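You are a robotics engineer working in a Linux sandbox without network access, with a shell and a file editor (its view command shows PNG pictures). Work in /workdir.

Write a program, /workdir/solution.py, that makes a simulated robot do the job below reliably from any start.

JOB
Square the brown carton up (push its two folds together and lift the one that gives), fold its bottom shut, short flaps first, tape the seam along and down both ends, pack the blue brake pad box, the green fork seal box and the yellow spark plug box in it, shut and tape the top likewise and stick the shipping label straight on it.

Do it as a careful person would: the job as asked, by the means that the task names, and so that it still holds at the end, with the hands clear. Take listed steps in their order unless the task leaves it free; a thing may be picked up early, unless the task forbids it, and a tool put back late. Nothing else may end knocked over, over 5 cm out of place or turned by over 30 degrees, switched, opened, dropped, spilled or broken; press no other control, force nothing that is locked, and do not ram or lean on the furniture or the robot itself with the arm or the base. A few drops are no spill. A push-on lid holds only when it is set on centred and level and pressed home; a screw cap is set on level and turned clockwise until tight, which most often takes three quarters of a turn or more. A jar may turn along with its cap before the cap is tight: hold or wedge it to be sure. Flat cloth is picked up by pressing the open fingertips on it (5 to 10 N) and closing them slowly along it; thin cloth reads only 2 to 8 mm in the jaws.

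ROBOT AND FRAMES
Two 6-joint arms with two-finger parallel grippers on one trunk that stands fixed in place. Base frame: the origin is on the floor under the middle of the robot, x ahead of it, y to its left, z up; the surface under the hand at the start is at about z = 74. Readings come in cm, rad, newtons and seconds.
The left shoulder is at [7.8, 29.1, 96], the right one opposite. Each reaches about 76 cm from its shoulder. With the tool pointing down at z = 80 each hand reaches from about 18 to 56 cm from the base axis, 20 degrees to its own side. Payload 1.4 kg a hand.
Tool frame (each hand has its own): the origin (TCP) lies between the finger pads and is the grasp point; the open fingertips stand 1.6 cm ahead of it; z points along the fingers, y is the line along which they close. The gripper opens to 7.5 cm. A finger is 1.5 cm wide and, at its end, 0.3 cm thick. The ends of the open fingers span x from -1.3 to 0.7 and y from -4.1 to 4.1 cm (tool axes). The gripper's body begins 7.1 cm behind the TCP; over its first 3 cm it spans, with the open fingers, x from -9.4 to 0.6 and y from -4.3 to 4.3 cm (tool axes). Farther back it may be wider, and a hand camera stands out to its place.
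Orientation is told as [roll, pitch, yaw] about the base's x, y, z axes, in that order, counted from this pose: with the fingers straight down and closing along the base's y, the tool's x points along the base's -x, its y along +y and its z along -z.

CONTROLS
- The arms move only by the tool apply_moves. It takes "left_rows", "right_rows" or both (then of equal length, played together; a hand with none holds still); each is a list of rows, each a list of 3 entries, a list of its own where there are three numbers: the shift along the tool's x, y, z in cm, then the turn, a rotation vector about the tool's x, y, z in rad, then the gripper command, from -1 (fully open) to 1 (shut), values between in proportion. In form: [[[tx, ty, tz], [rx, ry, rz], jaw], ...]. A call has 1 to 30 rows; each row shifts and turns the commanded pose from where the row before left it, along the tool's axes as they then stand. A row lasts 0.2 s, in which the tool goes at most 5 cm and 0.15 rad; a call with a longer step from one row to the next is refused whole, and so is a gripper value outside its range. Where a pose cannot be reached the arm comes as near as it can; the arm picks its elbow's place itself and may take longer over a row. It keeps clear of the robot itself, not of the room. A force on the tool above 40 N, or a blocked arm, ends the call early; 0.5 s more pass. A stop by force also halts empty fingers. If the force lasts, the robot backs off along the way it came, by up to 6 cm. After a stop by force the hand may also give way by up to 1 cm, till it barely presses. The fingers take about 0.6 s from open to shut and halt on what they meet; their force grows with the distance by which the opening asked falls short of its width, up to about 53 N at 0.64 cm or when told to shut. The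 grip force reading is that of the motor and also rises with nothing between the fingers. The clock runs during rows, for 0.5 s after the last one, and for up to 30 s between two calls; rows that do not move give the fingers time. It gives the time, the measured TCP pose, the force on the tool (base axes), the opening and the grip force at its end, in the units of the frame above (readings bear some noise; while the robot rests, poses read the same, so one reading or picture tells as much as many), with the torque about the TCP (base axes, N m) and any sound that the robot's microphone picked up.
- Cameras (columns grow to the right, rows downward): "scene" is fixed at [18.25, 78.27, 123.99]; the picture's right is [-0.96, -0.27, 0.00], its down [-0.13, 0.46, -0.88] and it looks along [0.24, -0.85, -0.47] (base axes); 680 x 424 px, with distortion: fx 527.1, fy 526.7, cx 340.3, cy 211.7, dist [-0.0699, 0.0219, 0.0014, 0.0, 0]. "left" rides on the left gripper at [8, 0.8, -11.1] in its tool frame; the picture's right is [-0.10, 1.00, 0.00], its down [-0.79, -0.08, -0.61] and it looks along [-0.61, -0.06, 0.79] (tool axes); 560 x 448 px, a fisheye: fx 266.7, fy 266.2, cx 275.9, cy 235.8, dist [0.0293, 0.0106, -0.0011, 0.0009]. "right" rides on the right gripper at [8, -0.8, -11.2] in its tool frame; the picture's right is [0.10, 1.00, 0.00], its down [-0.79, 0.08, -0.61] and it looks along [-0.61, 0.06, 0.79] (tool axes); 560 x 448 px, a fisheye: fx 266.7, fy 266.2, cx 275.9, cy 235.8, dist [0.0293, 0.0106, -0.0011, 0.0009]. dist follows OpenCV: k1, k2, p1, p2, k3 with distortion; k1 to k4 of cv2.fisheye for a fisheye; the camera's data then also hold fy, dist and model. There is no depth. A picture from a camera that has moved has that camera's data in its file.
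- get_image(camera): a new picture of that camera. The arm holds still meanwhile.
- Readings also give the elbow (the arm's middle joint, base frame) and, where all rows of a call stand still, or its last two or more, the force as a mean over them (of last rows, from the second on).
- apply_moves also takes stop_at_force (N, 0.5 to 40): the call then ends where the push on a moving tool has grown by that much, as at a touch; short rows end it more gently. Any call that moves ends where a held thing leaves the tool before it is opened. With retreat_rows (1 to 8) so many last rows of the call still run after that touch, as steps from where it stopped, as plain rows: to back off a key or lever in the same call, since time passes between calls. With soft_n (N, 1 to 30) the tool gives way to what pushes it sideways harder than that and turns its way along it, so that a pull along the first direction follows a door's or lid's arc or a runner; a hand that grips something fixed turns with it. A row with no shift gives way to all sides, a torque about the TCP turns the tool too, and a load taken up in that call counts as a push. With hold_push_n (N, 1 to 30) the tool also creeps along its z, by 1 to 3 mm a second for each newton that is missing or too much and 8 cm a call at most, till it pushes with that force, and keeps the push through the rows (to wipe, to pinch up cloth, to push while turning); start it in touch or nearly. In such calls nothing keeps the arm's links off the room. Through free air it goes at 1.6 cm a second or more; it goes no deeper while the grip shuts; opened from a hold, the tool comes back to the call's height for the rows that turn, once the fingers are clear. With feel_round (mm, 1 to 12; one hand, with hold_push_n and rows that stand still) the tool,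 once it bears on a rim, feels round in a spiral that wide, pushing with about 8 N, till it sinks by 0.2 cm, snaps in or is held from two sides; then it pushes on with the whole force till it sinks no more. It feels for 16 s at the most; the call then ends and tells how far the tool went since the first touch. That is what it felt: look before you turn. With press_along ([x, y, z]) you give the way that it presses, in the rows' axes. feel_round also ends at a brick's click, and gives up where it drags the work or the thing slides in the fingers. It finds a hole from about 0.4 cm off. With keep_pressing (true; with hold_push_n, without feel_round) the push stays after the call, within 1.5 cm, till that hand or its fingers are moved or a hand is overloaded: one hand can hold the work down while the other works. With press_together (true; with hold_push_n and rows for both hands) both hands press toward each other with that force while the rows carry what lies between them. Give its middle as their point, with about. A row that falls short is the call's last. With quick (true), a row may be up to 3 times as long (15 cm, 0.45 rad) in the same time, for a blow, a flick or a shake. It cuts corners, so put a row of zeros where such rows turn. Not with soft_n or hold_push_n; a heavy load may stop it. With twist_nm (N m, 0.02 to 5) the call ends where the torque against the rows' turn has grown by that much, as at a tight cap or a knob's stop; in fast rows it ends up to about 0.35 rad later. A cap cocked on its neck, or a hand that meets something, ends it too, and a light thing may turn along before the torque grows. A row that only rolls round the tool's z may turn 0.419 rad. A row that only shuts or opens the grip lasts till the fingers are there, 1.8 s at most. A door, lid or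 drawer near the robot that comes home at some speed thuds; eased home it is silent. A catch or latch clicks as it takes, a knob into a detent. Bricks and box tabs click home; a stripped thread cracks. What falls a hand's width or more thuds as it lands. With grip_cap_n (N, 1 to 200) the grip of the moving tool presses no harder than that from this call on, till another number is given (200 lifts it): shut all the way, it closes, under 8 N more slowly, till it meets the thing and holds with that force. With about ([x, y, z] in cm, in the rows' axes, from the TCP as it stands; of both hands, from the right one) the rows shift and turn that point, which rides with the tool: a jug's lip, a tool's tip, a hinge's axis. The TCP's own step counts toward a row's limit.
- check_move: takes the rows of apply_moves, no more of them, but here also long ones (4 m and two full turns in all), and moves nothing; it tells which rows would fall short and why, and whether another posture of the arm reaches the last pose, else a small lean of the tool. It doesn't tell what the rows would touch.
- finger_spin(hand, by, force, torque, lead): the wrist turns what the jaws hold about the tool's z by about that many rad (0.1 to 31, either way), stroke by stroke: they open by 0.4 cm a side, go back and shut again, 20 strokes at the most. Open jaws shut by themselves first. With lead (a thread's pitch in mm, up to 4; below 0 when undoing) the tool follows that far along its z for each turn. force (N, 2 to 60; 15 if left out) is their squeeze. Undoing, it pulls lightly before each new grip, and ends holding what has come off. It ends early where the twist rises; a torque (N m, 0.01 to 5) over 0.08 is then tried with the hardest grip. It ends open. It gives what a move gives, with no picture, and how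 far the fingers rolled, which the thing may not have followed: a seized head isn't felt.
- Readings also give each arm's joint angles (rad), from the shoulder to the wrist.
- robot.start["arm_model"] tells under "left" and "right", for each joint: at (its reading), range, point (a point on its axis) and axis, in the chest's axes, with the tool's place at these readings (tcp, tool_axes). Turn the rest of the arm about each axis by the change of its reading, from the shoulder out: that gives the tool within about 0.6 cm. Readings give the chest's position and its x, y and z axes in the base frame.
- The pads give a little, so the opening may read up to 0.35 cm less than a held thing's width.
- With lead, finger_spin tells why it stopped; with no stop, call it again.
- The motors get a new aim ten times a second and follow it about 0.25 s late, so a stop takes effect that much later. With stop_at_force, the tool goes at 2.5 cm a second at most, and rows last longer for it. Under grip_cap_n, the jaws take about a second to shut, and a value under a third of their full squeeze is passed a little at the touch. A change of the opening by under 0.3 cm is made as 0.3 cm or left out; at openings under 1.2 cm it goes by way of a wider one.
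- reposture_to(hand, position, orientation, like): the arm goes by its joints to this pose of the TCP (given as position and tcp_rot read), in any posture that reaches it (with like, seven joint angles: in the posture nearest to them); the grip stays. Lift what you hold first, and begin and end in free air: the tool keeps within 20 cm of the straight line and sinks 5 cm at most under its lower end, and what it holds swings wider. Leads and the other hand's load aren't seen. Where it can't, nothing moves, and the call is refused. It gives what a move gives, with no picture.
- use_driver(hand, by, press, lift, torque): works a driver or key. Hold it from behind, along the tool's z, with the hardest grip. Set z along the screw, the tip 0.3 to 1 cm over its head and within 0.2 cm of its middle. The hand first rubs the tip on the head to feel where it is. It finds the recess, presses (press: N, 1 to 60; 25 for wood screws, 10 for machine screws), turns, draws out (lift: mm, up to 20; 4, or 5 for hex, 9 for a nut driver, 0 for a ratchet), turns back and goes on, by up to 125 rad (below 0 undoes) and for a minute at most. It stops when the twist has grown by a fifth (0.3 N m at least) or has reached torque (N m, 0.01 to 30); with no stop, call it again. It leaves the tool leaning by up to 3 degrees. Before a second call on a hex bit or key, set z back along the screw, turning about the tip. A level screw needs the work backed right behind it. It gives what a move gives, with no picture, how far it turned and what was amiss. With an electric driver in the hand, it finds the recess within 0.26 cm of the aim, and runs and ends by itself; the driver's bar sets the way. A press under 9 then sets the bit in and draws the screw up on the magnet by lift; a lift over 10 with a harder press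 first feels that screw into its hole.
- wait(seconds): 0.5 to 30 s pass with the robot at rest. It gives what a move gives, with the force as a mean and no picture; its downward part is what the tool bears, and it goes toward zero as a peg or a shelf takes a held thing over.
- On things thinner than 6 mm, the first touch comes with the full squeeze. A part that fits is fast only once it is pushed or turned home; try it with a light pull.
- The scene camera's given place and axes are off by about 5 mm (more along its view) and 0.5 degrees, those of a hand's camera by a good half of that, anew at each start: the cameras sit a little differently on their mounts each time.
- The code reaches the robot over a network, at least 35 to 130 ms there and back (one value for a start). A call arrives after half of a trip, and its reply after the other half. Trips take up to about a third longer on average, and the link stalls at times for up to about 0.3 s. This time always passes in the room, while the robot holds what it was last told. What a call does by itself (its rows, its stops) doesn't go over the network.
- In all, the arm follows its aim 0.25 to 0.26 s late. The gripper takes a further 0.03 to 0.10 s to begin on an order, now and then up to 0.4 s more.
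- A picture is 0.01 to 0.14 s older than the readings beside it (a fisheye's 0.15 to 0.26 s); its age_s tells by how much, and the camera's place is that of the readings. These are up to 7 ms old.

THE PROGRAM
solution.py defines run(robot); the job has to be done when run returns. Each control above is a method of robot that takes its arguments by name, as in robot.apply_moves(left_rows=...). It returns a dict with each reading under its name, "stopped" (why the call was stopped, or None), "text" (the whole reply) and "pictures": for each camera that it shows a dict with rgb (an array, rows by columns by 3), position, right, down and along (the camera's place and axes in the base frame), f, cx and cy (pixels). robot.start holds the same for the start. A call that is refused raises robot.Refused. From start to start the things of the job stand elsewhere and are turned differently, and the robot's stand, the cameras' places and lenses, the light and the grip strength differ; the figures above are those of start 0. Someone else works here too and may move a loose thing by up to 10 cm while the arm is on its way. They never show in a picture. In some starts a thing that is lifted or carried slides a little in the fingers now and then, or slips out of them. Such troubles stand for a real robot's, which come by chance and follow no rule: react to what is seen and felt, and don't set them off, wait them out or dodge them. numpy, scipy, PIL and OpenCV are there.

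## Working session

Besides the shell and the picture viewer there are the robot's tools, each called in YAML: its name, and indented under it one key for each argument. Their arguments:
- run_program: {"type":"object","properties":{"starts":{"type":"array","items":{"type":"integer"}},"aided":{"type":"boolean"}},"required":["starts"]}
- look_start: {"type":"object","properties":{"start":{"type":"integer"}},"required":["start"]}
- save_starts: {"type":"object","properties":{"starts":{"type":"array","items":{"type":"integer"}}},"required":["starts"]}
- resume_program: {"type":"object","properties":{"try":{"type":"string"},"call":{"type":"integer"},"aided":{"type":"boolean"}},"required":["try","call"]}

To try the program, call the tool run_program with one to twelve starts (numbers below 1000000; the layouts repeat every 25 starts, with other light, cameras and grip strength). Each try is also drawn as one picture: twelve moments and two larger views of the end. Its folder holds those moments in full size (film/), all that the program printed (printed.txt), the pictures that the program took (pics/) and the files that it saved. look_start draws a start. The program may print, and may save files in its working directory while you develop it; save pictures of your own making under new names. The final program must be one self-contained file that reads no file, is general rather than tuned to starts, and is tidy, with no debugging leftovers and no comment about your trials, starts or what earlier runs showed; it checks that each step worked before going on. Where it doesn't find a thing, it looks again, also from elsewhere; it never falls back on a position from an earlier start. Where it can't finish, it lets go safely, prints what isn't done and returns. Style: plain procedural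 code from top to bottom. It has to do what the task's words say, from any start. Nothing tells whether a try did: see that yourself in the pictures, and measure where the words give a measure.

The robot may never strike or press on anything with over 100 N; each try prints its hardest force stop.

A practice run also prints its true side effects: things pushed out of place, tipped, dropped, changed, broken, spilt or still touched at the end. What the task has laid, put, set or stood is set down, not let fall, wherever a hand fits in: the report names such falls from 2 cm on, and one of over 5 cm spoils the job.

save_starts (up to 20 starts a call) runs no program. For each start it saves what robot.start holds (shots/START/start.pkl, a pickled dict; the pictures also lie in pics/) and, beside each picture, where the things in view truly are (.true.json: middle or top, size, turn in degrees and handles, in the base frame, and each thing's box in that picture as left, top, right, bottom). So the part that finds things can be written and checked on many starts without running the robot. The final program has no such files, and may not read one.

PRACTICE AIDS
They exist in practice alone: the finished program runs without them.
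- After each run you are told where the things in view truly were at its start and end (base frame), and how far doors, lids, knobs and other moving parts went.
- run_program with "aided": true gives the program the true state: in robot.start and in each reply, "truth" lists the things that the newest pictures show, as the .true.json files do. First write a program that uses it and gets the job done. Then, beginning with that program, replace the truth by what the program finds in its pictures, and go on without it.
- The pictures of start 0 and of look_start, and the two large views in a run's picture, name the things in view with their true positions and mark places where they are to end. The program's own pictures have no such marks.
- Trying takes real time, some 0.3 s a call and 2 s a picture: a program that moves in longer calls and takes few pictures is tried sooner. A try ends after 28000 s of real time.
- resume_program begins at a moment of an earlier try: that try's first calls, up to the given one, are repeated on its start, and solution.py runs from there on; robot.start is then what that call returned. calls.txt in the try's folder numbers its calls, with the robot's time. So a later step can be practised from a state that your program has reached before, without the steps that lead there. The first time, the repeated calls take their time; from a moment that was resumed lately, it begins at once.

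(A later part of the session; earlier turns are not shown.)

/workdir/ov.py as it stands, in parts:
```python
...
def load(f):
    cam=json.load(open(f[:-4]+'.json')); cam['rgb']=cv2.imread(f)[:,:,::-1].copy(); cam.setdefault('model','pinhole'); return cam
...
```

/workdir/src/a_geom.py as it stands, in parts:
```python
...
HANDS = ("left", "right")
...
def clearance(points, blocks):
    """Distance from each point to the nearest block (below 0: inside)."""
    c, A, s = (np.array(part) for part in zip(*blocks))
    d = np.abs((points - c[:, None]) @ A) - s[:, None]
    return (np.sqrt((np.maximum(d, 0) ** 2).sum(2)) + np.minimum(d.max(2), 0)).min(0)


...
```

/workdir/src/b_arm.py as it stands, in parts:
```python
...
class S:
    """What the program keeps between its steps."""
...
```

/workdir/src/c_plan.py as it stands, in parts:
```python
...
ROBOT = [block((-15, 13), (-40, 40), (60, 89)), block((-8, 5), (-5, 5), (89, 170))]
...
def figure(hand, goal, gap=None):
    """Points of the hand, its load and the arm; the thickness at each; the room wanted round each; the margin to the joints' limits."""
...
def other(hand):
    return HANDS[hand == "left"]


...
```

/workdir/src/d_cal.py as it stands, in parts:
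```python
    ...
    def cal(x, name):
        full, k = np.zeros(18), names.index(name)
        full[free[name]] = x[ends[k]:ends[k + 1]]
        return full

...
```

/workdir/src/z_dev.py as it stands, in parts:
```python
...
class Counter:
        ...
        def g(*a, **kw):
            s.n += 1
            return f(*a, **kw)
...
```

```bash
cd /workdir; cat src/c_plan.py src/e_carton.py src/z_dev.py; cat mk.sh
```

```text
# ---------------------------------------------------------------- planning

ROBOT = [block((-15, 13), (-40, 40), (60, 89)), block((-8, 5), (-5, 5), (89, 170))]


def filled(parts, step):
    """Points all through convex sets of points."""
    points = np.vstack([np.linspace(a, b, int(norm(b - a) / 0.7) + 2) for part in parts for i, a in enumerate(part) for b in part[:i]])
    return points[np.unique(np.round(points / step), axis=0, return_index=True)[1]]


@functools.lru_cache(None)
def skin(gap):
    """Points all over the hand, in the tool's axes."""
    parts = hand_parts((np.zeros(3), np.eye(3)), gap)
    return np.vstack([filled(parts[:2], 1.3), filled(parts[2:], 2.0), *parts])


def figure(hand, goal, gap=None):
    """Points of the hand, its load and the arm; the thickness at each; the room wanted round each; the margin to the joints' limits."""
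    q, margin = solve(hand, goal)
    knees = skeleton(hand, q)
    own = np.vstack([skin(round(S.gap[hand] if gap is None else gap, 1)), S.held[hand]])
    arm = np.vstack([np.linspace(a, b, n) for a, b, n in zip(knees, knees[1:], (9, 2, 9, 3, 2))])
    wanted = np.r_[np.clip((1.6 - own[:, 2]) / 7, 0.25, 1.5), np.full(len(arm), 2.0)]
    wanted[len(own) - len(S.held[hand]):len(own)] = 1.0
    return np.vstack([goal[0] + own @ goal[1].T, arm]), np.r_[np.zeros(len(own)), np.full(len(arm), 4.0)], wanted, margin


def other(hand):
    return HANDS[hand == "left"]


def surroundings(*but):
    return ROBOT + [b for name, blocks in S.room.items() if name not in but for b in blocks]


def ease(hand, goal, blocks, gap=None, beside=None, touching=False):
    """How freely the arm stands at a pose: 1 or more is ample, below 0 it is out of reach or hits something."""
    points, thick, wanted, margin = figure(hand, goal, gap)
    if margin < 0.03:
        return (margin - 0.03) * 10 - 1
    keep = wanted > 0.25 if touching else wanted > 0
    points, thick, wanted = points[keep], thick[keep], wanted[keep]
    near = [b for b in blocks if norm(b[0] - goal[0]) < norm(b[2]) + 45]
    free = min(((clearance(points, near) - thick) / wanted).min(), (margin - 0.03) / 0.22)
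    if beside is not None:
        mine, theirs = ((np.arange(len(t)) % 2 == 0) | (t > 0) for t in (thick, beside[1]))
        gaps = cdist(points[mine], beside[0][theirs]) - thick[mine, None] - beside[1][theirs]
        free = min(free, gaps.min() / 2.5)
    return free


def choose(judge, middle, spread, tries=400, dear=0.1):
    """The numbers near middle for which the worst of the eases that judge yields is best, and that ease."""
    middle, spread, rng = np.array(middle, float), np.array(spread, float), np.random.default_rng(0)
    best, worth, worst = middle, -np.inf, None
    for k in range(tries):
        noise = spread * rng.normal(size=middle.shape) * (k > 0)
        x = middle + noise if k < tries / 3 else best + noise * 0.08 ** (k / tries) * (rng.random(middle.shape) < 0.6)
        cost, low = dear * np.mean(((x - middle) / spread) ** 2), 1.0
        for value in judge(x) if low - cost > worth else ():
            low = min(low, value)
            if low - cost <= worth:
                break
        if low - cost > worth:
            best, worth, worst = x, low - cost, low
    return best, worst


def plan(what, pose_at, keys, blocks_at, seeds, spread, gap=None, least=-0.2):
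    """Plan how one hand or both go through pose_at(hand, numbers, t), with numbers chosen at the keys of t, the first key first.
    The search begins at each hand's seeds. Gives route(hand, t)."""
    hands, spread, blocks_at = list(seeds), np.array(spread, float), functools.lru_cache(None)(blocks_at)
    idle = figure(other(hands[0]), S.aim[other(hands[0])]) if len(hands) == 1 else None

    def judge(xs, t, who=hands):
        goals = [pose_at(h, x, t) for h, x in zip(who, xs)]
        for i, hand in enumerate(who):
            yield ease(hand, goals[i], blocks_at(t), gap, figure(who[0], goals[0], gap) if i else idle, touching=True)

    pools = [[choose(lambda x: judge([x], keys[0], [h]), seed, spread, 200)[0] for seed in seeds[h]] for h in hands]
    best = (-np.inf,)
    for first in sorted(itertools.product(*pools), key=lambda xs: -min(1, *judge(xs, keys[0])))[:4]:
        found, low = {}, 1.0
        for t in keys:
            near = min(found, key=lambda k: abs(k - t), default=t)
            start = found.get(near, np.array(first))
            found[t], value = choose(lambda xs: itertools.chain(judge(xs, t), judge((xs + start) / 2, (t + near) / 2)), start, spread / 2, 300)
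            low = min(low, value)
        best = max(best, (low, found), key=lambda b: b[0])
        if low > 0.7:
            break
    low, found = best
    log("plan", what, round(float(low), 2), *[f"{t:.0f}:{found[t].round().astype(int).tolist()}" for t in sorted(found)])
    if low < least:
        raise Trouble(f"there is no room to {what}")
    ts = sorted(found)
    return lambda hand, t: pose_at(hand, vec(*(np.interp(t, ts, c) for c in np.array([found[k][hands.index(hand)] for k in ts]).T)), t)


def leaning(x):
    """Tool axes from a tilt about x, a tilt about y and a heading."""
    return turn((x[0], x[1], 0)) @ tool(x[2])


def outward(hand, place, pitch, *more, spins=(0, 90, -90)):
    """Seeds for leaning that point a hand away from its shoulder."""
    yaw = heading(place - (6, 30 * side_of(hand), 0))
    return [vec(pitch * sin(yaw), -pitch * cos(yaw), yaw + spin, *more) for spin in spins]


def travel(hand, goal, gap=None):
    """Go through free air to a pose, round whatever stands in the way."""
    blocks, beside = surroundings(), figure(other(hand), S.aim[other(hand)])
    gaps = {S.gap[hand], S.gap[hand] if gap is None else gap}
    q0, q1 = solve(hand, S.aim[hand])[0], solve(hand, goal)[0]
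    free = lambda q: min(ease(hand, calibrated(hand, q, S.cal[hand]), blocks, g, beside) for g in gaps)
    e0, e1 = free(q0), free(q1)

    def clear(a, b):
        n = int(np.abs(b - a).max() / 0.06) + 2
        for t in sorted(np.arange(1, n) / n, key=lambda t: (t * 7.3) % 1):
            q = a + (b - a) * t
            if free(q) < min(1.2, e0 - 0.05 + 3 * np.abs(q - q0).max(), e1 - 0.05 + 3 * np.abs(q - q1).max()):
                return False
        return True

    rng, trees = np.random.default_rng(0), ([[q0]], [[q1]])
    way = [q0, q1] if clear(q0, q1) else None
    for k in range(1500 * (way is None)):
        mine, theirs = trees[k % 2], trees[1 - k % 2]
        branch = mine[rng.integers(len(mine))]
        q = branch[-1] + rng.normal(size=6) * vec(0.2, 0.3, 0.25, 0.3, 0.3, 0.5) * rng.uniform(0.3, 1.6)
        if np.all((q > LIMITS[:, 0] + 0.1) & (q < LIMITS[:, 1] - 0.1)) and q[2] > CRANK + 0.3 and free(q) > 1.2 and clear(branch[-1], q):
            mine.append(branch + [q])
            near = min(theirs, key=lambda b: norm(b[-1] - q))
            if clear(q, near[-1]):
                way = (mine[-1] + near[::-1])[::1 - 2 * (k % 2)]
                break
    if way is None:
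        raise Trouble(f"the {hand} hand finds no free way")
    i = 1
    while i < len(way) - 1:
        i += 1 if not clear(way[i - 1], way[i + 1]) else 0 * len(way.pop(i))
    path = [calibrated(hand, q, S.cal[hand]) for a, b in zip(way, way[1:])
            for q in np.linspace(a, b, int(np.abs(b - a).max() / 0.075) + 3)[1:]]
    return play({hand: path + [goal]}, gap=None if gap is None else {hand: gap})


def foremost(normal, R, gap=0.0):
    """The point of the fingertips that first meets a face (tool axes)."""
    corners = TIP + np.array([(x, y * (gap / 2 + 0.3), 0) for x in (-0.8, 0.8) for y in (-1, 1)])
    heights = corners @ R.T @ normal
    weights = np.exp((heights.min() - heights) / 0.15)
    return weights @ corners / weights.sum()


def fingertips(place, normal, R, gap=0.0):
    """The pose in which the fingertips touch a face at a place."""
    return at(place, R, foremost(normal, R, gap))


# ---------------------------------------------------------------- handling the carton

def standing(x, y, yaw, height):
    """The carton's pose with its x up, its length along the heading yaw and its middle this far over the bench."""
    along = vec(cos(yaw), sin(yaw), 0)
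    return vec(x, y, TABLE + height), np.column_stack([EZ, along, np.cross(EZ, along)])


def tip_over(start, end, shape, force=8.0):
    """Clamp the carton's end walls between the hands and take it from one pose to another, a quarter turn about its length.
    It is clamped over its middle as it is to stand, so that its own weight turns it the same way as the hands do."""
    up = end[1].T @ EZ
    pivot = up * (3.3 if abs(up[0]) > 0.5 else 5.0)

    def lifted(t):
        place = between(start, end, t)
        low = min(c[2] - np.abs(A[2]) @ s for c, A, s in panels(place, *shape))
        return shifted(place, EZ * (TABLE + 1.0 - low))

    places = [start] + [lifted(t) for t in np.linspace(0, 1, 21)] + [end]
    share = np.r_[0, np.linspace(0, 1, 21), 1]

    def normal(hand, k):
        return places[k][1][:, 1] * side_of(hand) * np.sign(start[1][1, 1])

    def pose_at(hand, x, k, off=0.0):
        s, n = side_of(hand), normal(hand, k)
        R = tool(heading(s * n) - 90, x[0] + (x[1] - x[0]) * share[k], x[2], -s * x[3])
        return fingertips(within(places[k], *pivot) + n * (LONG / 2 + BOARD + off), n, R, OPEN)

    routes, fixed = {}, surroundings("carton")
    for hand in HANDS:
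        def judge(x):
            yield (x[0] - x[1]) / 60
            for k, off in ((-1, 3), (0, 3), (-1, 0), (0, 0), (11, 0), (5, 0), (17, 0)):
                yield ease(hand, pose_at(hand, x, k, off), fixed + panels(places[k], *shape), OPEN, touching=True)
        routes[hand] = functools.partial(pose_at, hand, choose(judge, (70, -10, 0, 25), (15, 20, 15, 10))[0])
    squeeze = lambda k, f: {h: -f * normal(h, k) + 0.5 * EZ * (k not in (0, -1)) for h in HANDS}
    for hand in HANDS:
        travel(hand, routes[hand](0, 3), OPEN)
        S.push[hand] = (np.zeros(3), foremost(normal(hand, 0), S.aim[hand][1], OPEN))
    move(v=1, **{h: routes[h](0, 0.6) for h in HANDS})
    settle(*HANDS)
    move(v=0.3, n=4, **{h: routes[h](0) for h in HANDS}, push=squeeze(0, force)); th('clamp')
    play({h: line(routes[h](0), routes[h](1), 2) + [routes[h](k) for k in range(2, 12)] for h in HANDS}, squeeze(11, force)); th('half')
    play({h: [routes[h](k) for k in range(12, 22)] for h in HANDS}, squeeze(-2, force)); th('turned')
    move(v=0.3, **{h: routes[h](-1) for h in HANDS}, push=squeeze(-1, force)); th('down')
    move(n=4, **{h: routes[h](-1, 0.4) for h in HANDS}, push=squeeze(-1, 0))
    move(v=1, **{h: routes[h](-1, 3) for h in HANDS}); th('free')
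    S.room["carton"] = panels(end, *shape)


def fold_pair(place, shape, flaps, limit, seconds, force):
    """Fold two facing upper flaps at once, one with each hand, hold them there to crease them, and let go."""
    square, lower, upper = shape

    def blocks(angle):
        return panels(place, square, lower, [angle if k in flaps.values() else a for k, a in enumerate(upper)])

    def face(hand, angle, aside=0.0):
        c, A, _ = blocks(angle)[3 * flaps[hand] + 2]
        return c + A @ vec(6.2 - FLAP / 2, aside, -BOARD / 2), -A[:, 2]

    def pose_at(hand, x, angle):
        return fingertips(*face(hand, angle, np.clip(x[3], -4.5, 4.5) * np.clip((angle - 45) / 45, 0, 1)), leaning(x))

    fixed = surroundings("carton")
    route = plan("fold the flaps", pose_at, (limit, 0.7 * limit, 0.35 * limit, -18), lambda a: fixed + blocks(max(a, 0)),
                 {h: outward(h, place[0], 25, 0) for h in HANDS}, (20, 20, 35, 2), 0)
    for hand in HANDS:
        travel(hand, route(hand, -18), 0)
        S.push[hand] = (np.zeros(3), TIP)
    settle(*HANDS); th('ready')
    stops = np.linspace(-18, limit, 4)
    for a, b in zip(stops, stops[1:]):
        play({h: [route(h, t) for t in np.linspace(a, b, 11)[1:]] for h in HANDS},
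             {h: -force * min(1, b / 70) * face(h, b)[1] for h in HANDS}); th('a%d' % b)
    S.last = S.robot.wait(seconds=seconds); th('held')
    play({h: [route(h, t) for t in np.linspace(limit, limit - 100, 16)[1:]] for h in HANDS}, {h: np.zeros(3) for h in HANDS}); th('free')


# ---- development helpers
import pickle, base64
np.set_printoptions(precision=2, suppress=True, linewidth=190)


def log(*a):
    with open('log.txt', 'a') as f:
        print(*a, file=f)


class Counter:
    def __init__(s, robot, n=0):
        s.r, s.n, s.start, s.Refused = robot, n, robot.start, robot.Refused
    def __getattr__(s, k):
        f = getattr(s.r, k)
        def g(*a, **kw):
            s.n += 1
            return f(*a, **kw)
        return g


def log_reply():
    t = [l for l in S.last['text'].split('\n') if not re.match(r'(left_|right_|time|chest|truth|left joints allow|right joints allow)', l) and l.strip()]
    t = [l for l in t if not l.startswith('stops so far')]
    if t or S.last['stopped']:
        log('   !!', getattr(S.robot, 'n', ''), S.last['stopped'] or '', ' | '.join(t)[:420])


def truth(reply=None):
    return {t["name"].replace('brown carton ', ''): t for t in (reply or S.last).get("truth", [])}


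def th(tag, hands=HANDS, point=TIP):
    T = truth()
    c = T.get('brown carton') or dict(centre=0, yaw=0, tilt=0)
    ab = lambda k: ''.join(w[0] for w in k.split())[:2]
    log(f'{tag:7s}#{getattr(S.robot, "n", "")}', c['centre'], c['yaw'], c['tilt'], ' '.join(f"{ab(k)}={t['now']:.0f}" for k, t in sorted(T.items(), key=lambda k: k[0].split()[::-1]) if 'now' in t and abs(t['now']) > 0.6 and k not in ('back wall',) and not (k == 'right wall' and 'left wall' in T)),
        *[f"{h[0].upper()}{where(h, point).round(1)} e{(where(h, point) - S.aim[h][0] - S.aim[h][1] @ point).round(1)} F{np.round(S.last[h + '_contact_force']).astype(int)} g{opening(h):.1f}" for h in hands])
    return (T.get('left wall') or T.get('right wall') or {}).get('now')


def checkpoint(name, **extra):
    st = {k: v for k, v in vars(S).items() if not k.startswith('__') and k not in ('robot', 'last')}
    pickle.dump((S.robot.n, st, extra), open(f'ck_{name}.pkl', 'wb'))
    log('checkpoint', name, 'call', S.robot.n)


def restore(robot):
    n, st, extra = pickle.loads(base64.b64decode(CHECKPOINT))
    for k, v in st.items():
        setattr(S, k, v)
    S.robot, S.last = Counter(robot, n), robot.start
    return extra


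def shot(name, tag):
    cam = look(name)
    pickle.dump({k: v for k, v in cam.items() if k not in ('tint',)} | {'free': cam['free'].astype(np.uint8), 'hand': {h: pose(h) for h in HANDS}, 'white': S.white.get(name), 'truth': truth()}, open(f'p_{tag}.pkl', 'wb'))
    cv2.imwrite(f'p_{tag}.png', cam['rgb'][:, :, ::-1])
    return cam
#!/bin/bash
# mk.sh [-c checkpoint.pkl] files...
ck=""; if [ "$1" = "-c" ]; then ck=$2; shift 2; fi
cat src/[a-y]_*.py src/z_dev.py > solution.py
if [ -n "$ck" ]; then echo "CHECKPOINT = '$(base64 -w0 $ck)'" >> solution.py; python3 -c "import pickle;print('resume at call',pickle.load(open('$ck','rb'))[0])"; fi
cat "$@" >> solution.py; python3 -m py_compile solution.py
```

```bash
cd /workdir; cat dev/f.py dev/g.py dev/h.py
```

```text
def true_standing(height=12.6):
    """dev: pose and square of the carton standing upside down, from the truth"""
    T = truth()
    c = T['brown carton']; sq = 180 - (T.get('left wall') or T['right wall'])['now']
    pl = standing(0, 0, c['yaw'] + 180, height)
    near = panels(pl, sq)[6][0]
    pl = standing(c['centre'][0] - 0.2 - near[0], c['centre'][1] - 0.5 - near[1], c['yaw'] + 180, height)
    return pl, sq


def pinch(hand, place, shape, flap):
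    """Take an upright flap by its upper edge, near the hand's own end."""
    blocks = panels(place, *shape)
    c, A, _ = blocks[3 * flap + 2]
    along = A[:, 1] * np.sign(A[1, 1] * side_of(hand))
    def pose_at(x, way, up=0.0):
        return c + A[:, 0] * (FLAP / 2 - 1.5 + up) + along * x[1], tool(heading(way * along), x[0])
    rest = surroundings("carton") + [b for i, b in enumerate(blocks) if i != 3 * flap + 2]
    def judge(x, way):
        yield (9.5 - abs(x[1])) / 2
        yield (x[1] - 2) / 2
        for up in (0, 4):
            yield ease(hand, pose_at(x, way, up), rest, 3.0, touching=True)
    (x, e), way = max(((choose(lambda x: judge(x, w), (-30 * w, 6), (25, 3), 200), w) for w in (-1, 1)), key=lambda f: f[0][1])
    log('pinch', hand, x, way, e)
    travel(hand, pose_at(x, way, 4), 3.0)
    settle(hand)
    move(v=1, **{hand: pose_at(x, way)})
    settle(hand)
    stay(hand, n=6, gap={hand: 0}, grip_cap_n=25); th('pinch')
    return pose_at(x, way, 4)


def folding(hand, place, shape, flap, held, limit):
    square, lower, upper = shape
    toward = np.sign((panels(place, *shape)[3 * held][0] - place[0]) @ panels(place, *shape)[3 * flap][1][:, 1])

    def blocks(angle):
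        return panels(place, square, lower, [angle if k == flap else a for k, a in enumerate(upper)])

    def face(angle, aside=0.0):
        c, A, _ = blocks(max(angle, 0))[3 * flap + 2]
        return c + A @ vec(np.interp(angle, (30, 70, 120, 150), (6.0, 6.5, 5.5, 5.0)) - FLAP / 2, aside, -BOARD / 2 + min(angle, 0) / 10), -A[:, 2]

    def pose_at(hand, x, angle):
        aside = np.clip(x[3], -0.5, 0.5) if flap % 2 else np.clip(x[3], -4, 4)
        return fingertips(*face(angle, aside), leaning(x))

    fixed = surroundings("carton")
    return face, plan("fold the flap", pose_at, (limit, 0.8 * limit, 0.55 * limit, 0.25 * limit, -18), lambda a: fixed + blocks(max(a, 0)),
                      {hand: outward(hand, place[0], 25, 0)}, (20, 20, 35, 2), 0)


def folder(hand, face, route):
    def go(a, b, f):
        n = int(abs(b - a) / 4.5) + 2
        play({hand: [route(hand, t) for t in np.linspace(a, b, n)[1:]]}, {hand: -f * face(b)[1]}); th('a%d' % b)
    travel(hand, route(hand, -18), 0)
    S.push[hand] = (np.zeros(3), TIP)
    settle(hand)
    return go


def hold(s):
    S.last = S.robot.wait(seconds=s); th('held%d' % s)


def crimp(hand, place, shape, flap, seconds=6):
    square, lower, upper = shape
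    c, A, s = panels(place, *shape)[3 * flap]
    hinge, inward = c + s[0] * EZ, A[:, 2]
    left = np.sign(inward[1])
    stages = [(4.8, 4.0, 6.0, upper[flap]), (4.8, 0, 6.0, 90), (4.8, -3.1, 6.0, 123), (3.3, -3.1, 3.8, 135), (1.85, -3.1, 2.1, 152)]

    def pose_at(x, k):
        far, high, gap, _ = stages[k]
        R = tool(heading(left * inward) - 90, x[0], 0, left * x[1])
        return at(hinge + far * inward + high * EZ + x[2] * A[:, 1], R, TIP + left * gap / 2 * EY)

    fixed = surroundings("carton")
    def judge(x):
        yield (22 - x[1]) / 5
        yield (5.5 - abs(x[2]))
        for k in (4, 2, 0):
            yield ease(hand, pose_at(x, k), fixed + panels(place, square, lower, [stages[k][3] if i == flap else a for i, a in enumerate(upper)]), stages[k][2], touching=True)
    x, e = choose(judge, (5, 12, 0), (10, 6, 3))
    log('crimp', hand, flap, x, e)
    travel(hand, pose_at(x, 0), 6.0); settle(hand)
    S.push[hand] = (np.zeros(3), TIP)
    for k in range(1, 5):
        move(v=0.6, n=4, gap={hand: stages[k][2]}, push={hand: -2.3 * EZ}, **{hand: pose_at(x, k)}); th('k%d' % k, [hand])
    hold(seconds)
    move(n=5, gap={hand: 6.0}, push={hand: 0 * EZ}, **{hand: pose_at(x, 2)})
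    move(v=1, **{hand: pose_at(x, 0)}); th('free', [hand])


FAR, LEFT, NEAR, RIGHT = range(4)

def bent_up(shape, **angles):
    upper = list(shape[2])
    for k, a in angles.items():
        upper[int(k[1])] = a
    return shape[0], shape[1], tuple(upper)

def on_flap(place, shape, flap, angle, reach, aside):
    """A point on an upper flap's outer face and that face's normal; below 0 the angle stands for a way off."""
    c, A, _ = panels(place, shape[0], shape[1], [max(angle, 0)] * 4)[3 * flap + 2]
    return c + A @ vec(reach - FLAP / 2 + max(0, -25 - angle) / 10, 0, np.clip(angle, -25, 0) / 10 - BOARD / 2) + aside * A[:, 1] * np.sign(A[:, 1] @ (place[1][:, 1] + place[1][:, 2])), -A[:, 2]


def fold(hand, pose_at, place, shape, flap, force, end, holder=None):
    """Push an upright flap over, going on from wherever it has got to. The holder grips the carton and braces against the push."""
    c, A, s = panels(place, *shape)[3 * flap]
    hinge, inward = c + s[0] * EZ, A[:, 2]
    grip = holder and pose(holder)
    aimed, shift = 0.0, np.zeros(3)
    for k in range(16):
        tip = where(hand, S.push[hand][1])
        if holder:
            now = pose(holder)
            shift = (now[0] - grip[0] + np.cross(EZ * rad(turn_of(now[1] @ grip[1].T)[2]), tip - now[0])) * (1, 1, 0)
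        d = tip - hinge - shift
        angle = deg(math.atan2(d @ inward + BOARD / 2, d[2]))
        log('      angle %.0f r %.1f aimed %.0f force %.1f' % (angle, math.hypot(d @ inward, d[2]), aimed, force), shift.round(1))
        if angle > end - 6:
            return
        force += np.clip(0.09 * (aimed - angle), -0.8, 0.8) * (k > 0)
        aimed = min(end, max(angle, 0) + 13)
        push = force * (inward * cos(aimed - 4) - EZ * sin(aimed - 4))
        paths, pushes = {hand: line(S.aim[hand], shifted(pose_at(aimed), shift), 3)}, {hand: push}
        if holder:
            paths[holder], pushes[holder] = [S.aim[holder]], -push * (1, 1, 0)
        play(paths, pushes); th('a%d' % aimed)
    raise Trouble("a flap does not fold")


def shut_long(place, shape):
    along = place[1][:, 1]
    fixed = surroundings("carton")
    def state(far, near):
        return panels(place, shape[0], shape[1], (max(far, 0), 92, max(near, 0), 92))
    def left_pose(x, angle):
        R = tool(heading(-along), x[0])
        return at(on_flap(place, shape, FAR, angle, np.interp(angle, (0, 50, 90), (5.8, 5.8, 4.8)), x[1])[0], R, TIP + 2.75 * EY)
    c, A, _ = state(0, 0)[2]
    def grip_pose(x, up=0.0):
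        return c + A[:, 0] * (FLAP / 2 - 2.2 + up) + along * x[1], tool(heading(-along), x[0])
    def judge(x):
        yield (x[1] - 2.5)
        yield (7.5 - x[1])
        for up in (4.4, 0):
            yield ease('left', grip_pose(x, up), fixed + [b for i, b in enumerate(state(0, 0)) if i != 2], 4.0, touching=True)
        for angle in (0, 90):
            yield ease('left', left_pose(x, angle), fixed + [b for i, b in enumerate(state(angle, 90)) if i != 2], 5.5, touching=True)
    xl, e = choose(judge, (42, 4.5), (10, 1.5)); log('left', xl, e)
    grip = grip_pose(xl)
    travel('left', grip_pose(xl, 4.4), 4.0); settle('left')
    move(v=1, left=grip); settle('left')
    stay('left', n=6, gap=dict(left=0), grip_cap_n=200); th('pinch')
    S.push['left'] = (np.zeros(3), np.zeros(3)); S.lag['left'] *= 0
    def pose_at(hand, x, angle):
        return fingertips(*on_flap(place, shape, NEAR, angle, 5.8, np.interp(angle, (45, 90), (-1, -4.5))), leaning(x))
    route = plan('fold the near flap', pose_at, (90, 45, 0, -25), lambda a: fixed + state(0, a), {'right': outward('right', place[0], 35, spins=(0,))}, (10, 10, 25), 0)
    travel('right', route('right', -25), 0); move(v=1, right=route('right', -2)); settle('right')
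    S.push['right'] = (np.zeros(3), TIP)
    fold('right', lambda a: route('right', a), place, shape, NEAR, 6.0, 90, 'left')
    stay('left', 'right', push=dict(left=0 * EZ, right=-8 * EZ))
    S.lag['right'] *= 0; stay('right', push=dict(right=-17 * EZ)); th('press')
    now = pose('left'); place = shifted(place, (now[0] - grip[0]) * (1, 1, 0))
    play(dict(left=line(grip, left_pose(xl, -3), 6)), gap=dict(left=5.5)); th('open')
    S.push['left'] = (np.zeros(3), TIP + 2.75 * EY)
    fold('left', lambda a: left_pose(xl, a), place, shape, FAR, 6.0, 90)
    move(n=3, left=left_pose(xl, 90), push=dict(left=-8 * EZ))
    S.push['left'] = (S.push['left'][0], TIP)
    stay('left', 'right', n=5, push=dict(left=-14 * EZ, right=0 * EZ)); th('held')
    move(v=1, right=shifted(S.aim['right'], 5 * EZ)); th('off')
    S.room['carton'] = state(90, 90)

GUN = [block((-15.7, -5.1), (0.6, 11.1), (-2.9, 2.9)), block((-6, 1.2), (-1.2, 3.5), (-2.9, 2.9)), block((-29.4, -15), (1.9, 4.5), (-1.6, 1.6))]
NEAR_GRIP, WORK_GRIP = (vec(-19.5, 3.2, 0), tool(0, 20)), (vec(-19.5, 3.2, 0), tool(180, -20))

def carried(frame, blocks):
    return [(within(frame, *c), frame[1] @ A, s) for c, A, s in blocks]

def corners(b):
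    return b[0] + (np.array(list(itertools.product((-1, 1), repeat=3))) * b[2]) @ b[1].T

def gripping(gun, grip):
    return within(gun, *grip[0]), gun[1] @ grip[1]

def intool(grip, *a):
    return grip[1].T @ (vec(*a) - grip[0])

def rep(tag, hands=HANDS):
    th(tag, hands, intool(WORK_GRIP, 0, 0, 0))
    for k, t in truth().items():
        if ('tape' in k or 'strip' in k) and 'gun' not in k: log('     ', {a: b for a, b in t.items() if a not in ('box', 'handles')})

def take_gun(gun, grip):
    S.room['gun'] = carried(gun, GUN)
    travel('right', gripping(shifted(gun, 6 * EZ), grip), OPEN); settle('right')
    move(v=1, right=gripping(gun, grip)); settle('right')
    stay('right', n=5, gap=dict(right=0), grip_cap_n=200); stay('right')
    del S.room['gun']
    S.held['right'] = (filled([corners(b) for b in GUN], 2.0) - grip[0]) @ grip[1]
    S.load['right'] = (4.5, intool(grip, -13, 4.5, 0)); S.push['right'] = (np.zeros(3), intool(grip, 0, 0, 0))
    move(v=1, right=gripping(shifted(gun, 4 * EZ), grip)); th('gun', ['right'])

def put_gun(gun, grip):
    move(v=2, right=gripping(shifted(gun, 3 * EZ), grip)); settle('right')
    move(v=0.5, right=gripping(gun, grip), push=dict(right=-4.5 * EZ))
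    S.load['right'], S.push['right'], S.held['right'] = (0.0, TIP), (np.zeros(3), TIP), np.zeros((0, 3))
    stay('right', n=5, gap=dict(right=OPEN))
    move(v=2, right=gripping(shifted(gun, 6 * EZ), grip))
    S.room['gun'] = carried(gun, GUN)

def gun_at(x, y, yaw):
    G = rot(EZ, yaw)
    return vec(x, y, 76.9) - G @ NEAR_GRIP[0], G

ROLLER = 1.15

def taping(place, along, high, lean, aside=0.0):
    """The gun's pose with its roller's axis this far along the seam and this high over the carton's top."""
    d = place[1][:, 1] * np.sign(place[1][1, 1])
    u, v = -(EZ * cos(lean) + d * sin(lean)), -d * cos(lean) + EZ * sin(lean)
    w = np.cross(u, v)
    return gripping((place[0] + along * d + (5.3 + high) * EZ + aside * w, np.column_stack([u, v, w])), WORK_GRIP)

SEEN = {}
def rep(tag, hands=HANDS):
    th(tag, hands, intool(WORK_GRIP, 0, 0, 0))
    for k, t in truth().items():
        if k not in SEEN and not re.search('flap|wall|box|label|inside|carton$', k) or 'tape' in k and 'gun' not in k:
            log('     ', {a: b for a, b in t.items() if a not in ('box',)})
        SEEN[k] = 1

def swung(goal, hinge, axis, angle):
    Q = rot(axis, angle)
    return hinge + Q @ (goal[0] - hinge), Q @ goal[1]


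def crease(place, shape, flap, limit=84, seconds=6):
    """Pinch a long flap's left end and turn it about its hinge, bearing down on the carton meanwhile."""
    square, lower, upper = shape
    along = place[1][:, 1] * np.sign(place[1][1, 1])
    c, A, s = panels(place, *shape)[3 * flap]
    hinge, axis = c + s[0] * EZ, np.cross(EZ, A[:, 2])
    def pose_at(x, angle, back=0.0):
        R = tool(heading(-along), x[0])
        return swung(at(hinge + x[1] * along + x[2] * EZ, R, back * EZ), hinge, axis, angle)
    fixed = surroundings("carton")
    blocks = panels(place, *shape)
    def judge(x):
        yield (10.3 - x[1]) * 2
        yield (6.2 - x[2]) * 2
        yield (x[2] - 4) * 2
        for angle, back in ((limit, 0), (60, 0), (0, 4.5), (0, 0), (40, 0), (50, 4.5)):
            yield 2 * ease('left', pose_at(x, angle, back), fixed + [blocks[3 * (2 - flap) + 2]] + (blocks[::3] if angle < 70 else []), 3.0 if back else 0.3, touching=True)
    x, e = choose(judge, (75, 9.3, 5.5), (12, 0.7, 0.5)); log('crease', flap, x, e, [solve('left', pose_at(x, a)) for a in (0, limit)])
    travel('left', pose_at(x, upper[flap], 4.5), 3.5); settle('left')
    move(v=1, left=pose_at(x, upper[flap])); settle('left')
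    stay('left', n=6, gap=dict(left=0), grip_cap_n=200); th('pinch', ['left'])
    p, R = S.aim['left']
    S.push['left'] = (np.zeros(3), R.T @ (hinge + x[1] * along - p))
    stay('left', push=dict(left=-6 * EZ))
    for a, b in ((0, 28), (28, 56), (56, limit)):
        play(dict(left=[pose_at(x, t) for t in np.linspace(a, b, 8)[1:]])); th('a%d' % b, ['left'])
    hold(seconds)
    play(dict(left=[pose_at(x, t) for t in np.linspace(limit, 52, 8)[1:]]), dict(left=0 * EZ)); th('back', ['left'])
    stay('left', gap=dict(left=2.5))
    move(v=1, left=pose_at(x, 52, 4.5)); th('free', ['left'])
    shape = square, lower, tuple(50 if k == flap else a for k, a in enumerate(upper))
    S.room['carton'] = panels(place, *shape)
    return shape


def press_shut(place, shape, aside=5.0, force=18):
    along = place[1][:, 1] * np.sign(place[1][1, 1])
    top = place[0] + 5.3 * EZ
    def pose_at(x, high):
        return at(top + aside * along + high * EZ, tool(heading(-along), x[0]), TIP)
    fixed = surroundings("carton")
    def judge(x):
        for high in (0, 7):
            yield ease('left', pose_at(x, high), fixed + panels(place, shape[0], shape[1], (90,) * 4), OPEN, touching=True)
    x, e = choose(judge, (30,), (10,)); log('press', x, e)
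    travel('left', pose_at(x, 7), OPEN); settle('left')
    S.push['left'] = (np.zeros(3), TIP)
    move(v=1, left=pose_at(x, 3.8)); th('p1', ['left'])
    move(v=0.4, left=pose_at(x, 1.5), gap=dict(left=6), push=dict(left=-0.7 * force * EZ)); th('p2', ['left'])
    move(v=0.4, left=pose_at(x, 0), gap=dict(left=4.5), push=dict(left=-force * EZ)); th('p3', ['left'])
    S.room['carton'] = panels(place, shape[0], shape[1], (90,) * 4)
```

```bash
cd /workdir; cat > pr1.py <<'E'
import pickle,re,collections
out=pickle.load(open('runs/062_start1/probe.pkl','rb'))
print(len(out))
c=collections.Counter()
for m,a,p,t in out:
    c[re.sub(r'[-\d.]+','#',t)[:260]]+=1
for k,v in c.most_common(12): print(v,k,'\n')
E
python3 pr1.py
```

```text
184
95 every row is in reach 

8 right hand would fall short: row #, # (row #: the arm would meet the other arm; short by # cm and # rad; another posture of the arm reaches the last pose) 

5 right hand would fall short: row # (row #: the arm would meet the other arm; short by # cm and # rad; another posture of the arm reaches the last pose) 

4 left hand would fall short: row # (row #: the arm would meet the other arm; short by # cm and # rad; another posture of the arm reaches the last pose) 

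4 left hand would fall short: row #, #, #, #, #, #, # (row #: the arm would meet the other arm; short by # cm and # rad; another posture of the arm reaches the last pose) 

4 left hand would fall short: row #, #, # (row #: the arm would meet the other arm; short by # cm and # rad; another posture of the arm reaches the last pose) 

3 left hand would fall short: row #, # (row #: the arm would meet the other arm; short by # cm and # rad; another posture of the arm reaches the last pose) 

3 right hand would fall short: row #, #, #, #, #, #, #, # (row #: the arm would meet the other arm; short by # cm and # rad; another posture of the arm reaches the last pose) 

3 left hand would fall short: row #, #, #, #, #, # (row #: the arm would meet the other arm; short by # cm and # rad; another posture of the arm reaches the last pose) 

2 right hand would fall short: row #, #, #, #, #, #, #, #, # (row #: the arm would meet the other arm; short by # cm and # rad; another posture of the arm reaches the last pose) 

2 right hand would fall short: row #, #, #, #, #, #, #, #, #, # (row #: the arm would meet the other arm; short by # cm and # rad; another posture of the arm reaches the last pose) 

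2 right hand would fall short: row #, #, #, # (row #: the arm would meet the other arm; short by # cm and # rad; another posture of the arm reaches the last pose) 
```

```bash
cd /workdir; cat > pr1.py <<'E'
import pickle,re,collections,sys
import numpy as np
src=''.join(open('src/'+f).read() for f in ['a_geom.py','b_arm.py','c_plan.py'])
exec(src)
np.set_printoptions(precision=1,suppress=True,linewidth=200)
out=pickle.load(open('runs/062_start1/probe.pkl','rb'))
for h in HANDS: S.cal[h]=np.zeros(18); S.held[h]=np.zeros((0,3)); S.gap[h]=7.5
why=collections.Counter()
D=[]
for m,a,p,t in out:
    first=re.search(r'(\w+) hand would fall short: row (\d+)[^(]*\(row (\d+): ([^;]*);',t)
    why[first.group(4) if first else 'ok']+=1
    if first and first.group(1)!=m: continue
    k=int(first.group(2))-2 if first else len(p)
    B=figure(other(m),a)
    def gap(g):
        A=figure(m,g); G=cdist(A[0],B[0])-A[1][:,None]-B[1][None]
        i,j=np.unravel_index(G.argmin(),G.shape)
        f=lambda F,i,g:('arm%d'%(i-len(F[0])+25) if F[1][i]>0 else str(g[1].T@(F[0][i]-g[0])))
        return G.min(),f(A,i,g),f(B,j,a)
    if first and 'other arm' in first.group(4):
        print(m,k,'%.1f'%gap(p[k-1])[0] if k>0 else None,'%.1f'%gap(p[k])[0],*gap(p[k])[1:])
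    elif first and 'body' in first.group(4):
        A=figure(m,p[k]); c=clearance(A[0],ROBOT)-A[1]; print('BODY',m,k,c.min(),A[0][c.argmin()],A[1][c.argmin()],p[k][0], t[:200])
    if k>0: D.append(min(gap(g)[0] for g in p[:k]))
print(why); print(np.sort(D)[:40])
E
python3 pr1.py
```

```text
right 23 0.3 -1.1 [-9.4  4.8 -7.1] arm24
right 15 -1.2 -2.6 [-5.8  5.9 -5.2] arm24
right 17 0.2 -0.2 [ -9.4   4.8 -10.1] arm24
right 23 0.4 -0.6 arm22 [ 10.5  -2.3 -13.5]
right 14 -0.6 -2.1 arm24 arm24
right 20 -1.3 -2.3 [  4.6   2.3 -13.5] arm22
right 19 1.9 0.9 [-1.3  6.4 -6.6] arm24
left 22 0.4 0.3 [-3.6  4.7 -1.5] [  4.6   0.9 -11. ]
right 23 0.3 -0.4 [-1.3  6.3 -6.6] arm22
left 19 0.2 -0.2 [-8.  -6.4 -6.6] arm22
left 20 0.1 -0.9 [ 0.7 -6.4 -6.6] arm24
right 19 0.1 -1.2 [-9.4  0.7 -7.1] arm21
right 23 0.9 0.1 [ 0.7  6.4 -6.6] arm24
left 14 0.7 0.3 [-5.4 -4.8 -7.1] [-0.6  4.6 -0.3]
right 22 0.3 -1.1 arm24 [-9.4 -4.8 -7.1]
right 22 0.0 -1.2 [-2.7  4.6 -0.4] arm22
left 20 0.3 0.4 [-1.3 -3.8 -1. ] [ -8.9   4.3 -10. ]
BODY right 10 3.0 [  7.9 -29.5  96. ] 4.0 [ 20.5 -18.4 100. ] right hand would fall short: row 12, 13, 14, 15, 16, 17, 18, 19, 20, 21, 22, 23, 24, 25 (row 12: the arm would meet the robot's body; short by 2.0 cm and 0.087 rad; another posture of the arm reaches 
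left 5 0.8 0.0 [-1.3 -6.4 -6.6] arm24
right 16 1.1 -0.8 [-4.2  5.2 -4.1] arm24
left 23 -0.0 -0.9 [-5.8 -5.9 -5.2] arm24
left 22 -0.2 -1.1 arm24 arm24
left 17 0.2 -0.4 [-6.1 -5.8 -4.8] arm22
right 18 -1.6 -2.8 [ 10.5   2.3 -13.5] arm22
left 21 0.4 0.3 [ 0.6 -6.1 -6. ] [ -1.4   1.  -10. ]
left 21 0.2 -0.3 arm22 [-2.   6.4 -6.6]
left 23 -0.2 -0.9 arm19 arm24
right 14 -0.8 -2.3 arm24 arm24
left 17 0.3 0.3 [-2.  -6.4 -6.6] arm24
left 18 -0.3 -1.9 arm24 arm24
right 22 0.4 -0.6 arm24 arm24
right 18 0.5 -0.5 arm24 arm24
left 21 -0.8 -1.3 [ 10.   -2.3 -13. ] arm24
left 14 0.3 -0.6 [-7.1 -6.  -5.6] arm22
left 13 0.9 -1.3 [-8.  -6.3 -6.6] arm24
right 21 0.2 -0.3 [ 0.7  6.  -5.3] arm22
left 15 0.0 -1.2 arm24 arm24
right 22 0.2 0.2 [-2.6  3.7 -1. ] [  2.6  -2.3 -13.5]
left 18 0.3 -0.4 arm22 [ -9.4   4.8 -10.1]
right 22 0.3 -0.1 arm24 arm24
left 13 -0.1 -1.8 arm24 arm21
left 19 0.3 0.0 arm24 arm21
right 16 0.3 -0.1 [-1.3  6.3 -6.6] arm22
right 23 0.5 -0.2 [-9.4  2.7 -7.1] arm22
left 23 -0.7 -1.7 [-1.3 -4.6 -0.2] arm22
left 12 0.2 -1.1 arm22 arm24
left 17 -2.3 -3.3 arm24 arm22
left 23 0.4 0.2 [ 0.6  3.8 -5.9] [-4.5  5.1 -2.5]
left 10 1.6 0.5 [-4.7 -6.4 -6.6] arm24
left 22 0.3 -1.2 arm22 [-6.2  5.7 -4.5]
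right 22 1.5 -0.1 [-8.   6.3 -6.6] arm24
right 22 0.2 0.5 [ 0.2  5.5 -4.1] [-6.9 -6.  -5.9]
right 15 0.8 -0.4 [-1.   4.1  1.6] arm22
left 17 -0.2 -1.6 arm24 arm21
right 21 0.3 0.3 [-0.   3.8 -3.2] [-2.  -3.7 -6.6]
left 20 0.3 0.0 arm24 arm24
right 16 1.8 0.8 [ -9.4   4.8 -10.1] arm24
left 16 0.3 -0.4 [ -9.4  -4.8 -10.1] arm22
left 11 -1.7 -2.2 [  8.5  -2.3 -13.5] arm24
right 12 -1.2 -2.7 [ 10.5   2.3 -13.5] arm24
left 18 0.5 0.4 [-1.  -3.7  1.6] [-6.8  3.7 -5.9]
right 22 -0.0 -0.3 arm22 [-8.   6.4 -6.6]
left 21 0.1 0.1 [-3.2  1.1 -8.2] [-9.4  2.7 -7.1]
right 20 -0.7 -1.2 [-2.8 -4.6 -0.5] arm22
BODY left 7 3.0 [ 7.9 29.5 96. ] 4.0 [21.4 24.8 95.7] left hand would fall short: row 9, 10, 11, 12, 13, 14, 15, 16, 17, 18, 19, 20, 21, 22, 23 (row 9: the arm would meet the robot's body; short by 1.4 cm and 0.07 rad; no clear posture reaches the last p
BODY right 16 3.0 [  7.8 -29.1  96. ] 4.0 [ 13.9 -26.   99.6] right hand would fall short: row 18, 19, 20 (row 18: the arm would meet the robot's body; short by 0.8 cm and 0.052 rad; another posture of the arm reaches the last pose)
BODY left 11 3.0 [ 7.9 30.5 96. ] 4.0 [20.3 24.6 95.9] left hand would fall short: row 13, 14, 15, 16, 17, 18, 19, 20, 21, 22, 23, 24, 25 (row 13: the arm would meet the robot's body; short by 1.0 cm and 0.07 rad; another posture of the arm reaches the la
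BODY right 15 3.0 [  7.5 -31.3  96. ] 4.0 [ 12.7 -41.7  95.2] right hand would fall short: row 17, 18, 19, 20, 21, 22, 23, 24, 25 (row 17: the arm would meet the robot's body; short by 0.7 cm and 0.035 rad; no clear posture reaches the last pose from here; it do
BODY left 11 3.0 [ 8.  30.4 96. ] 4.0 [18.3 39.2 94.1] left hand would fall short: row 13, 14, 15, 16, 17, 18, 19, 20, 21, 22, 23, 24, 25 (row 13: the arm would meet the robot's body; short by 0.9 cm and 0.052 rad; no clear posture reaches the last pose f
BODY left 8 3.0 [ 8.  29.8 96. ] 4.0 [19.3 33.6 95.3] left hand would fall short: row 10, 11, 12, 13, 14, 15, 16, 17, 18, 19, 20, 21, 22, 23, 24, 25 (row 10: the arm would meet the robot's body; short by 0.9 cm and 0.052 rad; no clear posture reaches the
BODY right 6 3.0 [  8.  -29.7  96. ] 4.0 [ 21.8 -29.5  96.8] right hand would fall short: row 8, 9, 10, 11, 12, 13, 14, 15, 16, 17, 18 (row 8: the arm would meet the robot's body; short by 0.6 cm and 0.017 rad; no clear posture reaches the last pose from here; 
BODY right 8 3.0 [  8.  -30.2  96. ] 4.0 [ 19.1 -25.6  95.1] right hand would fall short: row 10, 11, 12, 13, 14, 15, 16, 17, 18, 19, 20, 21, 22, 23, 24, 25 (row 10: the arm would meet the robot's body; short by 1.6 cm and 0.07 rad; no clear posture reaches the
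BODY right 15 2.813740509407996 [ 15.8 -38.4  88.4] 0.0 [ 13.7 -40.2  91.5] right hand would fall short: row 17, 18, 19, 20, 21, 22, 23, 24, 25 (row 17: the arm would meet the robot's body; short by 0.5 cm and 0.017 rad; no clear posture reaches the last pose from here)
BODY right 6 3.0 [  8.  -30.1  96. ] 4.0 [ 21.3 -30.2  98. ] right hand would fall short: row 8, 9, 10, 11, 12, 13, 14, 15, 16, 17, 18, 19, 20 (row 8: the arm would meet the robot's body; short by 0.4 cm and 0.017 rad; no clear posture reaches the last pose fro
BODY left 20 3.0 [ 7.8 29.2 96. ] 4.0 [21.6 34.5 95.9] left hand would fall short: row 22, 23, 24, 25 (row 22: the arm would meet the robot's body; short by 0.3 cm and 0.035 rad; no clear posture reaches the last pose from here; it does with the tool turn
BODY right 12 3.0 [  7.2 -28.4  96. ] 4.0 [ 15.6 -21.2  96.2] right hand would fall short: row 14, 15, 16 (row 14: the arm would meet the robot's body; short by 0.9 cm and 0.035 rad; no clear posture reaches the last pose from here; it does with the tool turned 
BODY right 12 3.0 [  8.  -30.3  96. ] 4.0 [ 19.7 -30.6  97.6] right hand would fall short: row 14, 15, 16, 17, 18, 19, 20, 21, 22, 23, 24, 25 (row 14: the arm would meet the robot's body; short by 0.5 cm and 0.017 rad; no clear posture reaches the last pose from
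BODY right 9 3.0 [  7.9 -29.4  96. ] 4.0 [ 23.6 -29.5  95.3] right hand would fall short: row 11, 12, 13, 14, 15, 16, 17, 18, 19, 20 (row 11: the arm would meet the robot's body; short by 1.3 cm and 0.07 rad; no clear posture reaches the last pose from here; it
BODY right 18 3.0 [  7.2 -28.4  96. ] 4.0 [ 20.5 -24.4  96.5] right hand would fall short: row 20, 21, 22 (row 20: the arm would meet the robot's body; short by 0.8 cm and 0.052 rad; another posture of the arm reaches the last pose)
BODY left 22 -7.405977017358909 [  1.6   1.6 115.1] 4.0 [  8.9  -7.5 102.4] left hand would fall short: row 24, 25 (row 24: the arm would meet the robot's body; short by 0.7 cm and 0.017 rad; no clear posture reaches the last pose from here; it does with the tool turned by [-
BODY left 22 3.0 [ 7.7 31.  96. ] 4.0 [15.6 36.8 94.8] left hand would fall short: row 24, 25 (row 24: the arm would meet the robot's body; short by 0.3 cm and 0.035 rad; no clear posture reaches the last pose from here; it does with the tool turned by [-
BODY right 13 3.0 [  8.  -30.2  96. ] 4.0 [ 17.5 -37.3  93.4] right hand would fall short: row 15, 16, 17, 18, 19, 20, 21, 22, 23, 24, 25 (row 15: the arm would meet the robot's body; short by 0.8 cm and 0.035 rad; no clear posture reaches the last pose from her
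BODY left 17 3.0 [ 8.  29.7 96. ] 4.0 [23.  35.6 91. ] left hand would fall short: row 19, 20, 21, 22, 23, 24, 25 (row 19: the arm would meet the robot's body; short by 0.5 cm and 0.035 rad; no clear posture reaches the last pose from here; it does with t
BODY right 18 -1.5064129019866161 [ 11.5 -19.8  85.6] 0.0 [ 15.4 -20.5  87.5] right hand would fall short: row 20, 21, 22, 23, 24, 25 (row 20: the arm would meet the robot's body; short by 1.5 cm and 0.087 rad; no clear posture reaches the last pose from here)
BODY left 21 -6.339521339325336 [  2.   -2.7 105.9] 4.0 [11.7  3.5 88.5] left hand would fall short: row 23, 24, 25 (row 23: the arm would meet the robot's body; short by 1.7 cm and 0.052 rad; no clear posture reaches the last pose from here)
BODY left 11 2.7808909286195105 [14.9 22.5 91. ] 0.0 [17.5 25.8 92.2] left hand would fall short: row 13, 14, 15, 16, 17, 18, 19, 20, 21, 22, 23, 24, 25 (row 13: the arm would meet the robot's body; short by 1.0 cm and 0.052 rad; no clear posture reaches the last pose f
BODY right 23 -6.919531125362338 [  2.1   0.5 124.9] 4.0 [  9.8   4.4 110.1] right hand would fall short: row 25 (row 25: the arm would meet the robot's body; short by 0.8 cm and 0.035 rad; no clear posture reaches the last pose from here; it does with the tool turned by [-0.1
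Counter({'ok': 95, 'the arm would meet the other arm': 63, "the arm would meet the robot's body": 25, 'joint 4 at its end (1 is at the shoulder)': 1})
[-2.3 -1.7 -1.6 -1.3 -1.2 -1.2 -0.8 -0.8 -0.7 -0.7 -0.6 -0.3 -0.2 -0.2 -0.2 -0.1 -0.  -0.   0.   0.   0.1  0.1  0.1  0.1  0.1  0.1  0.1  0.1  0.1  0.1  0.1  0.1  0.1  0.1  0.1  0.1  0.1  0.1  0.1
  0.2]
```

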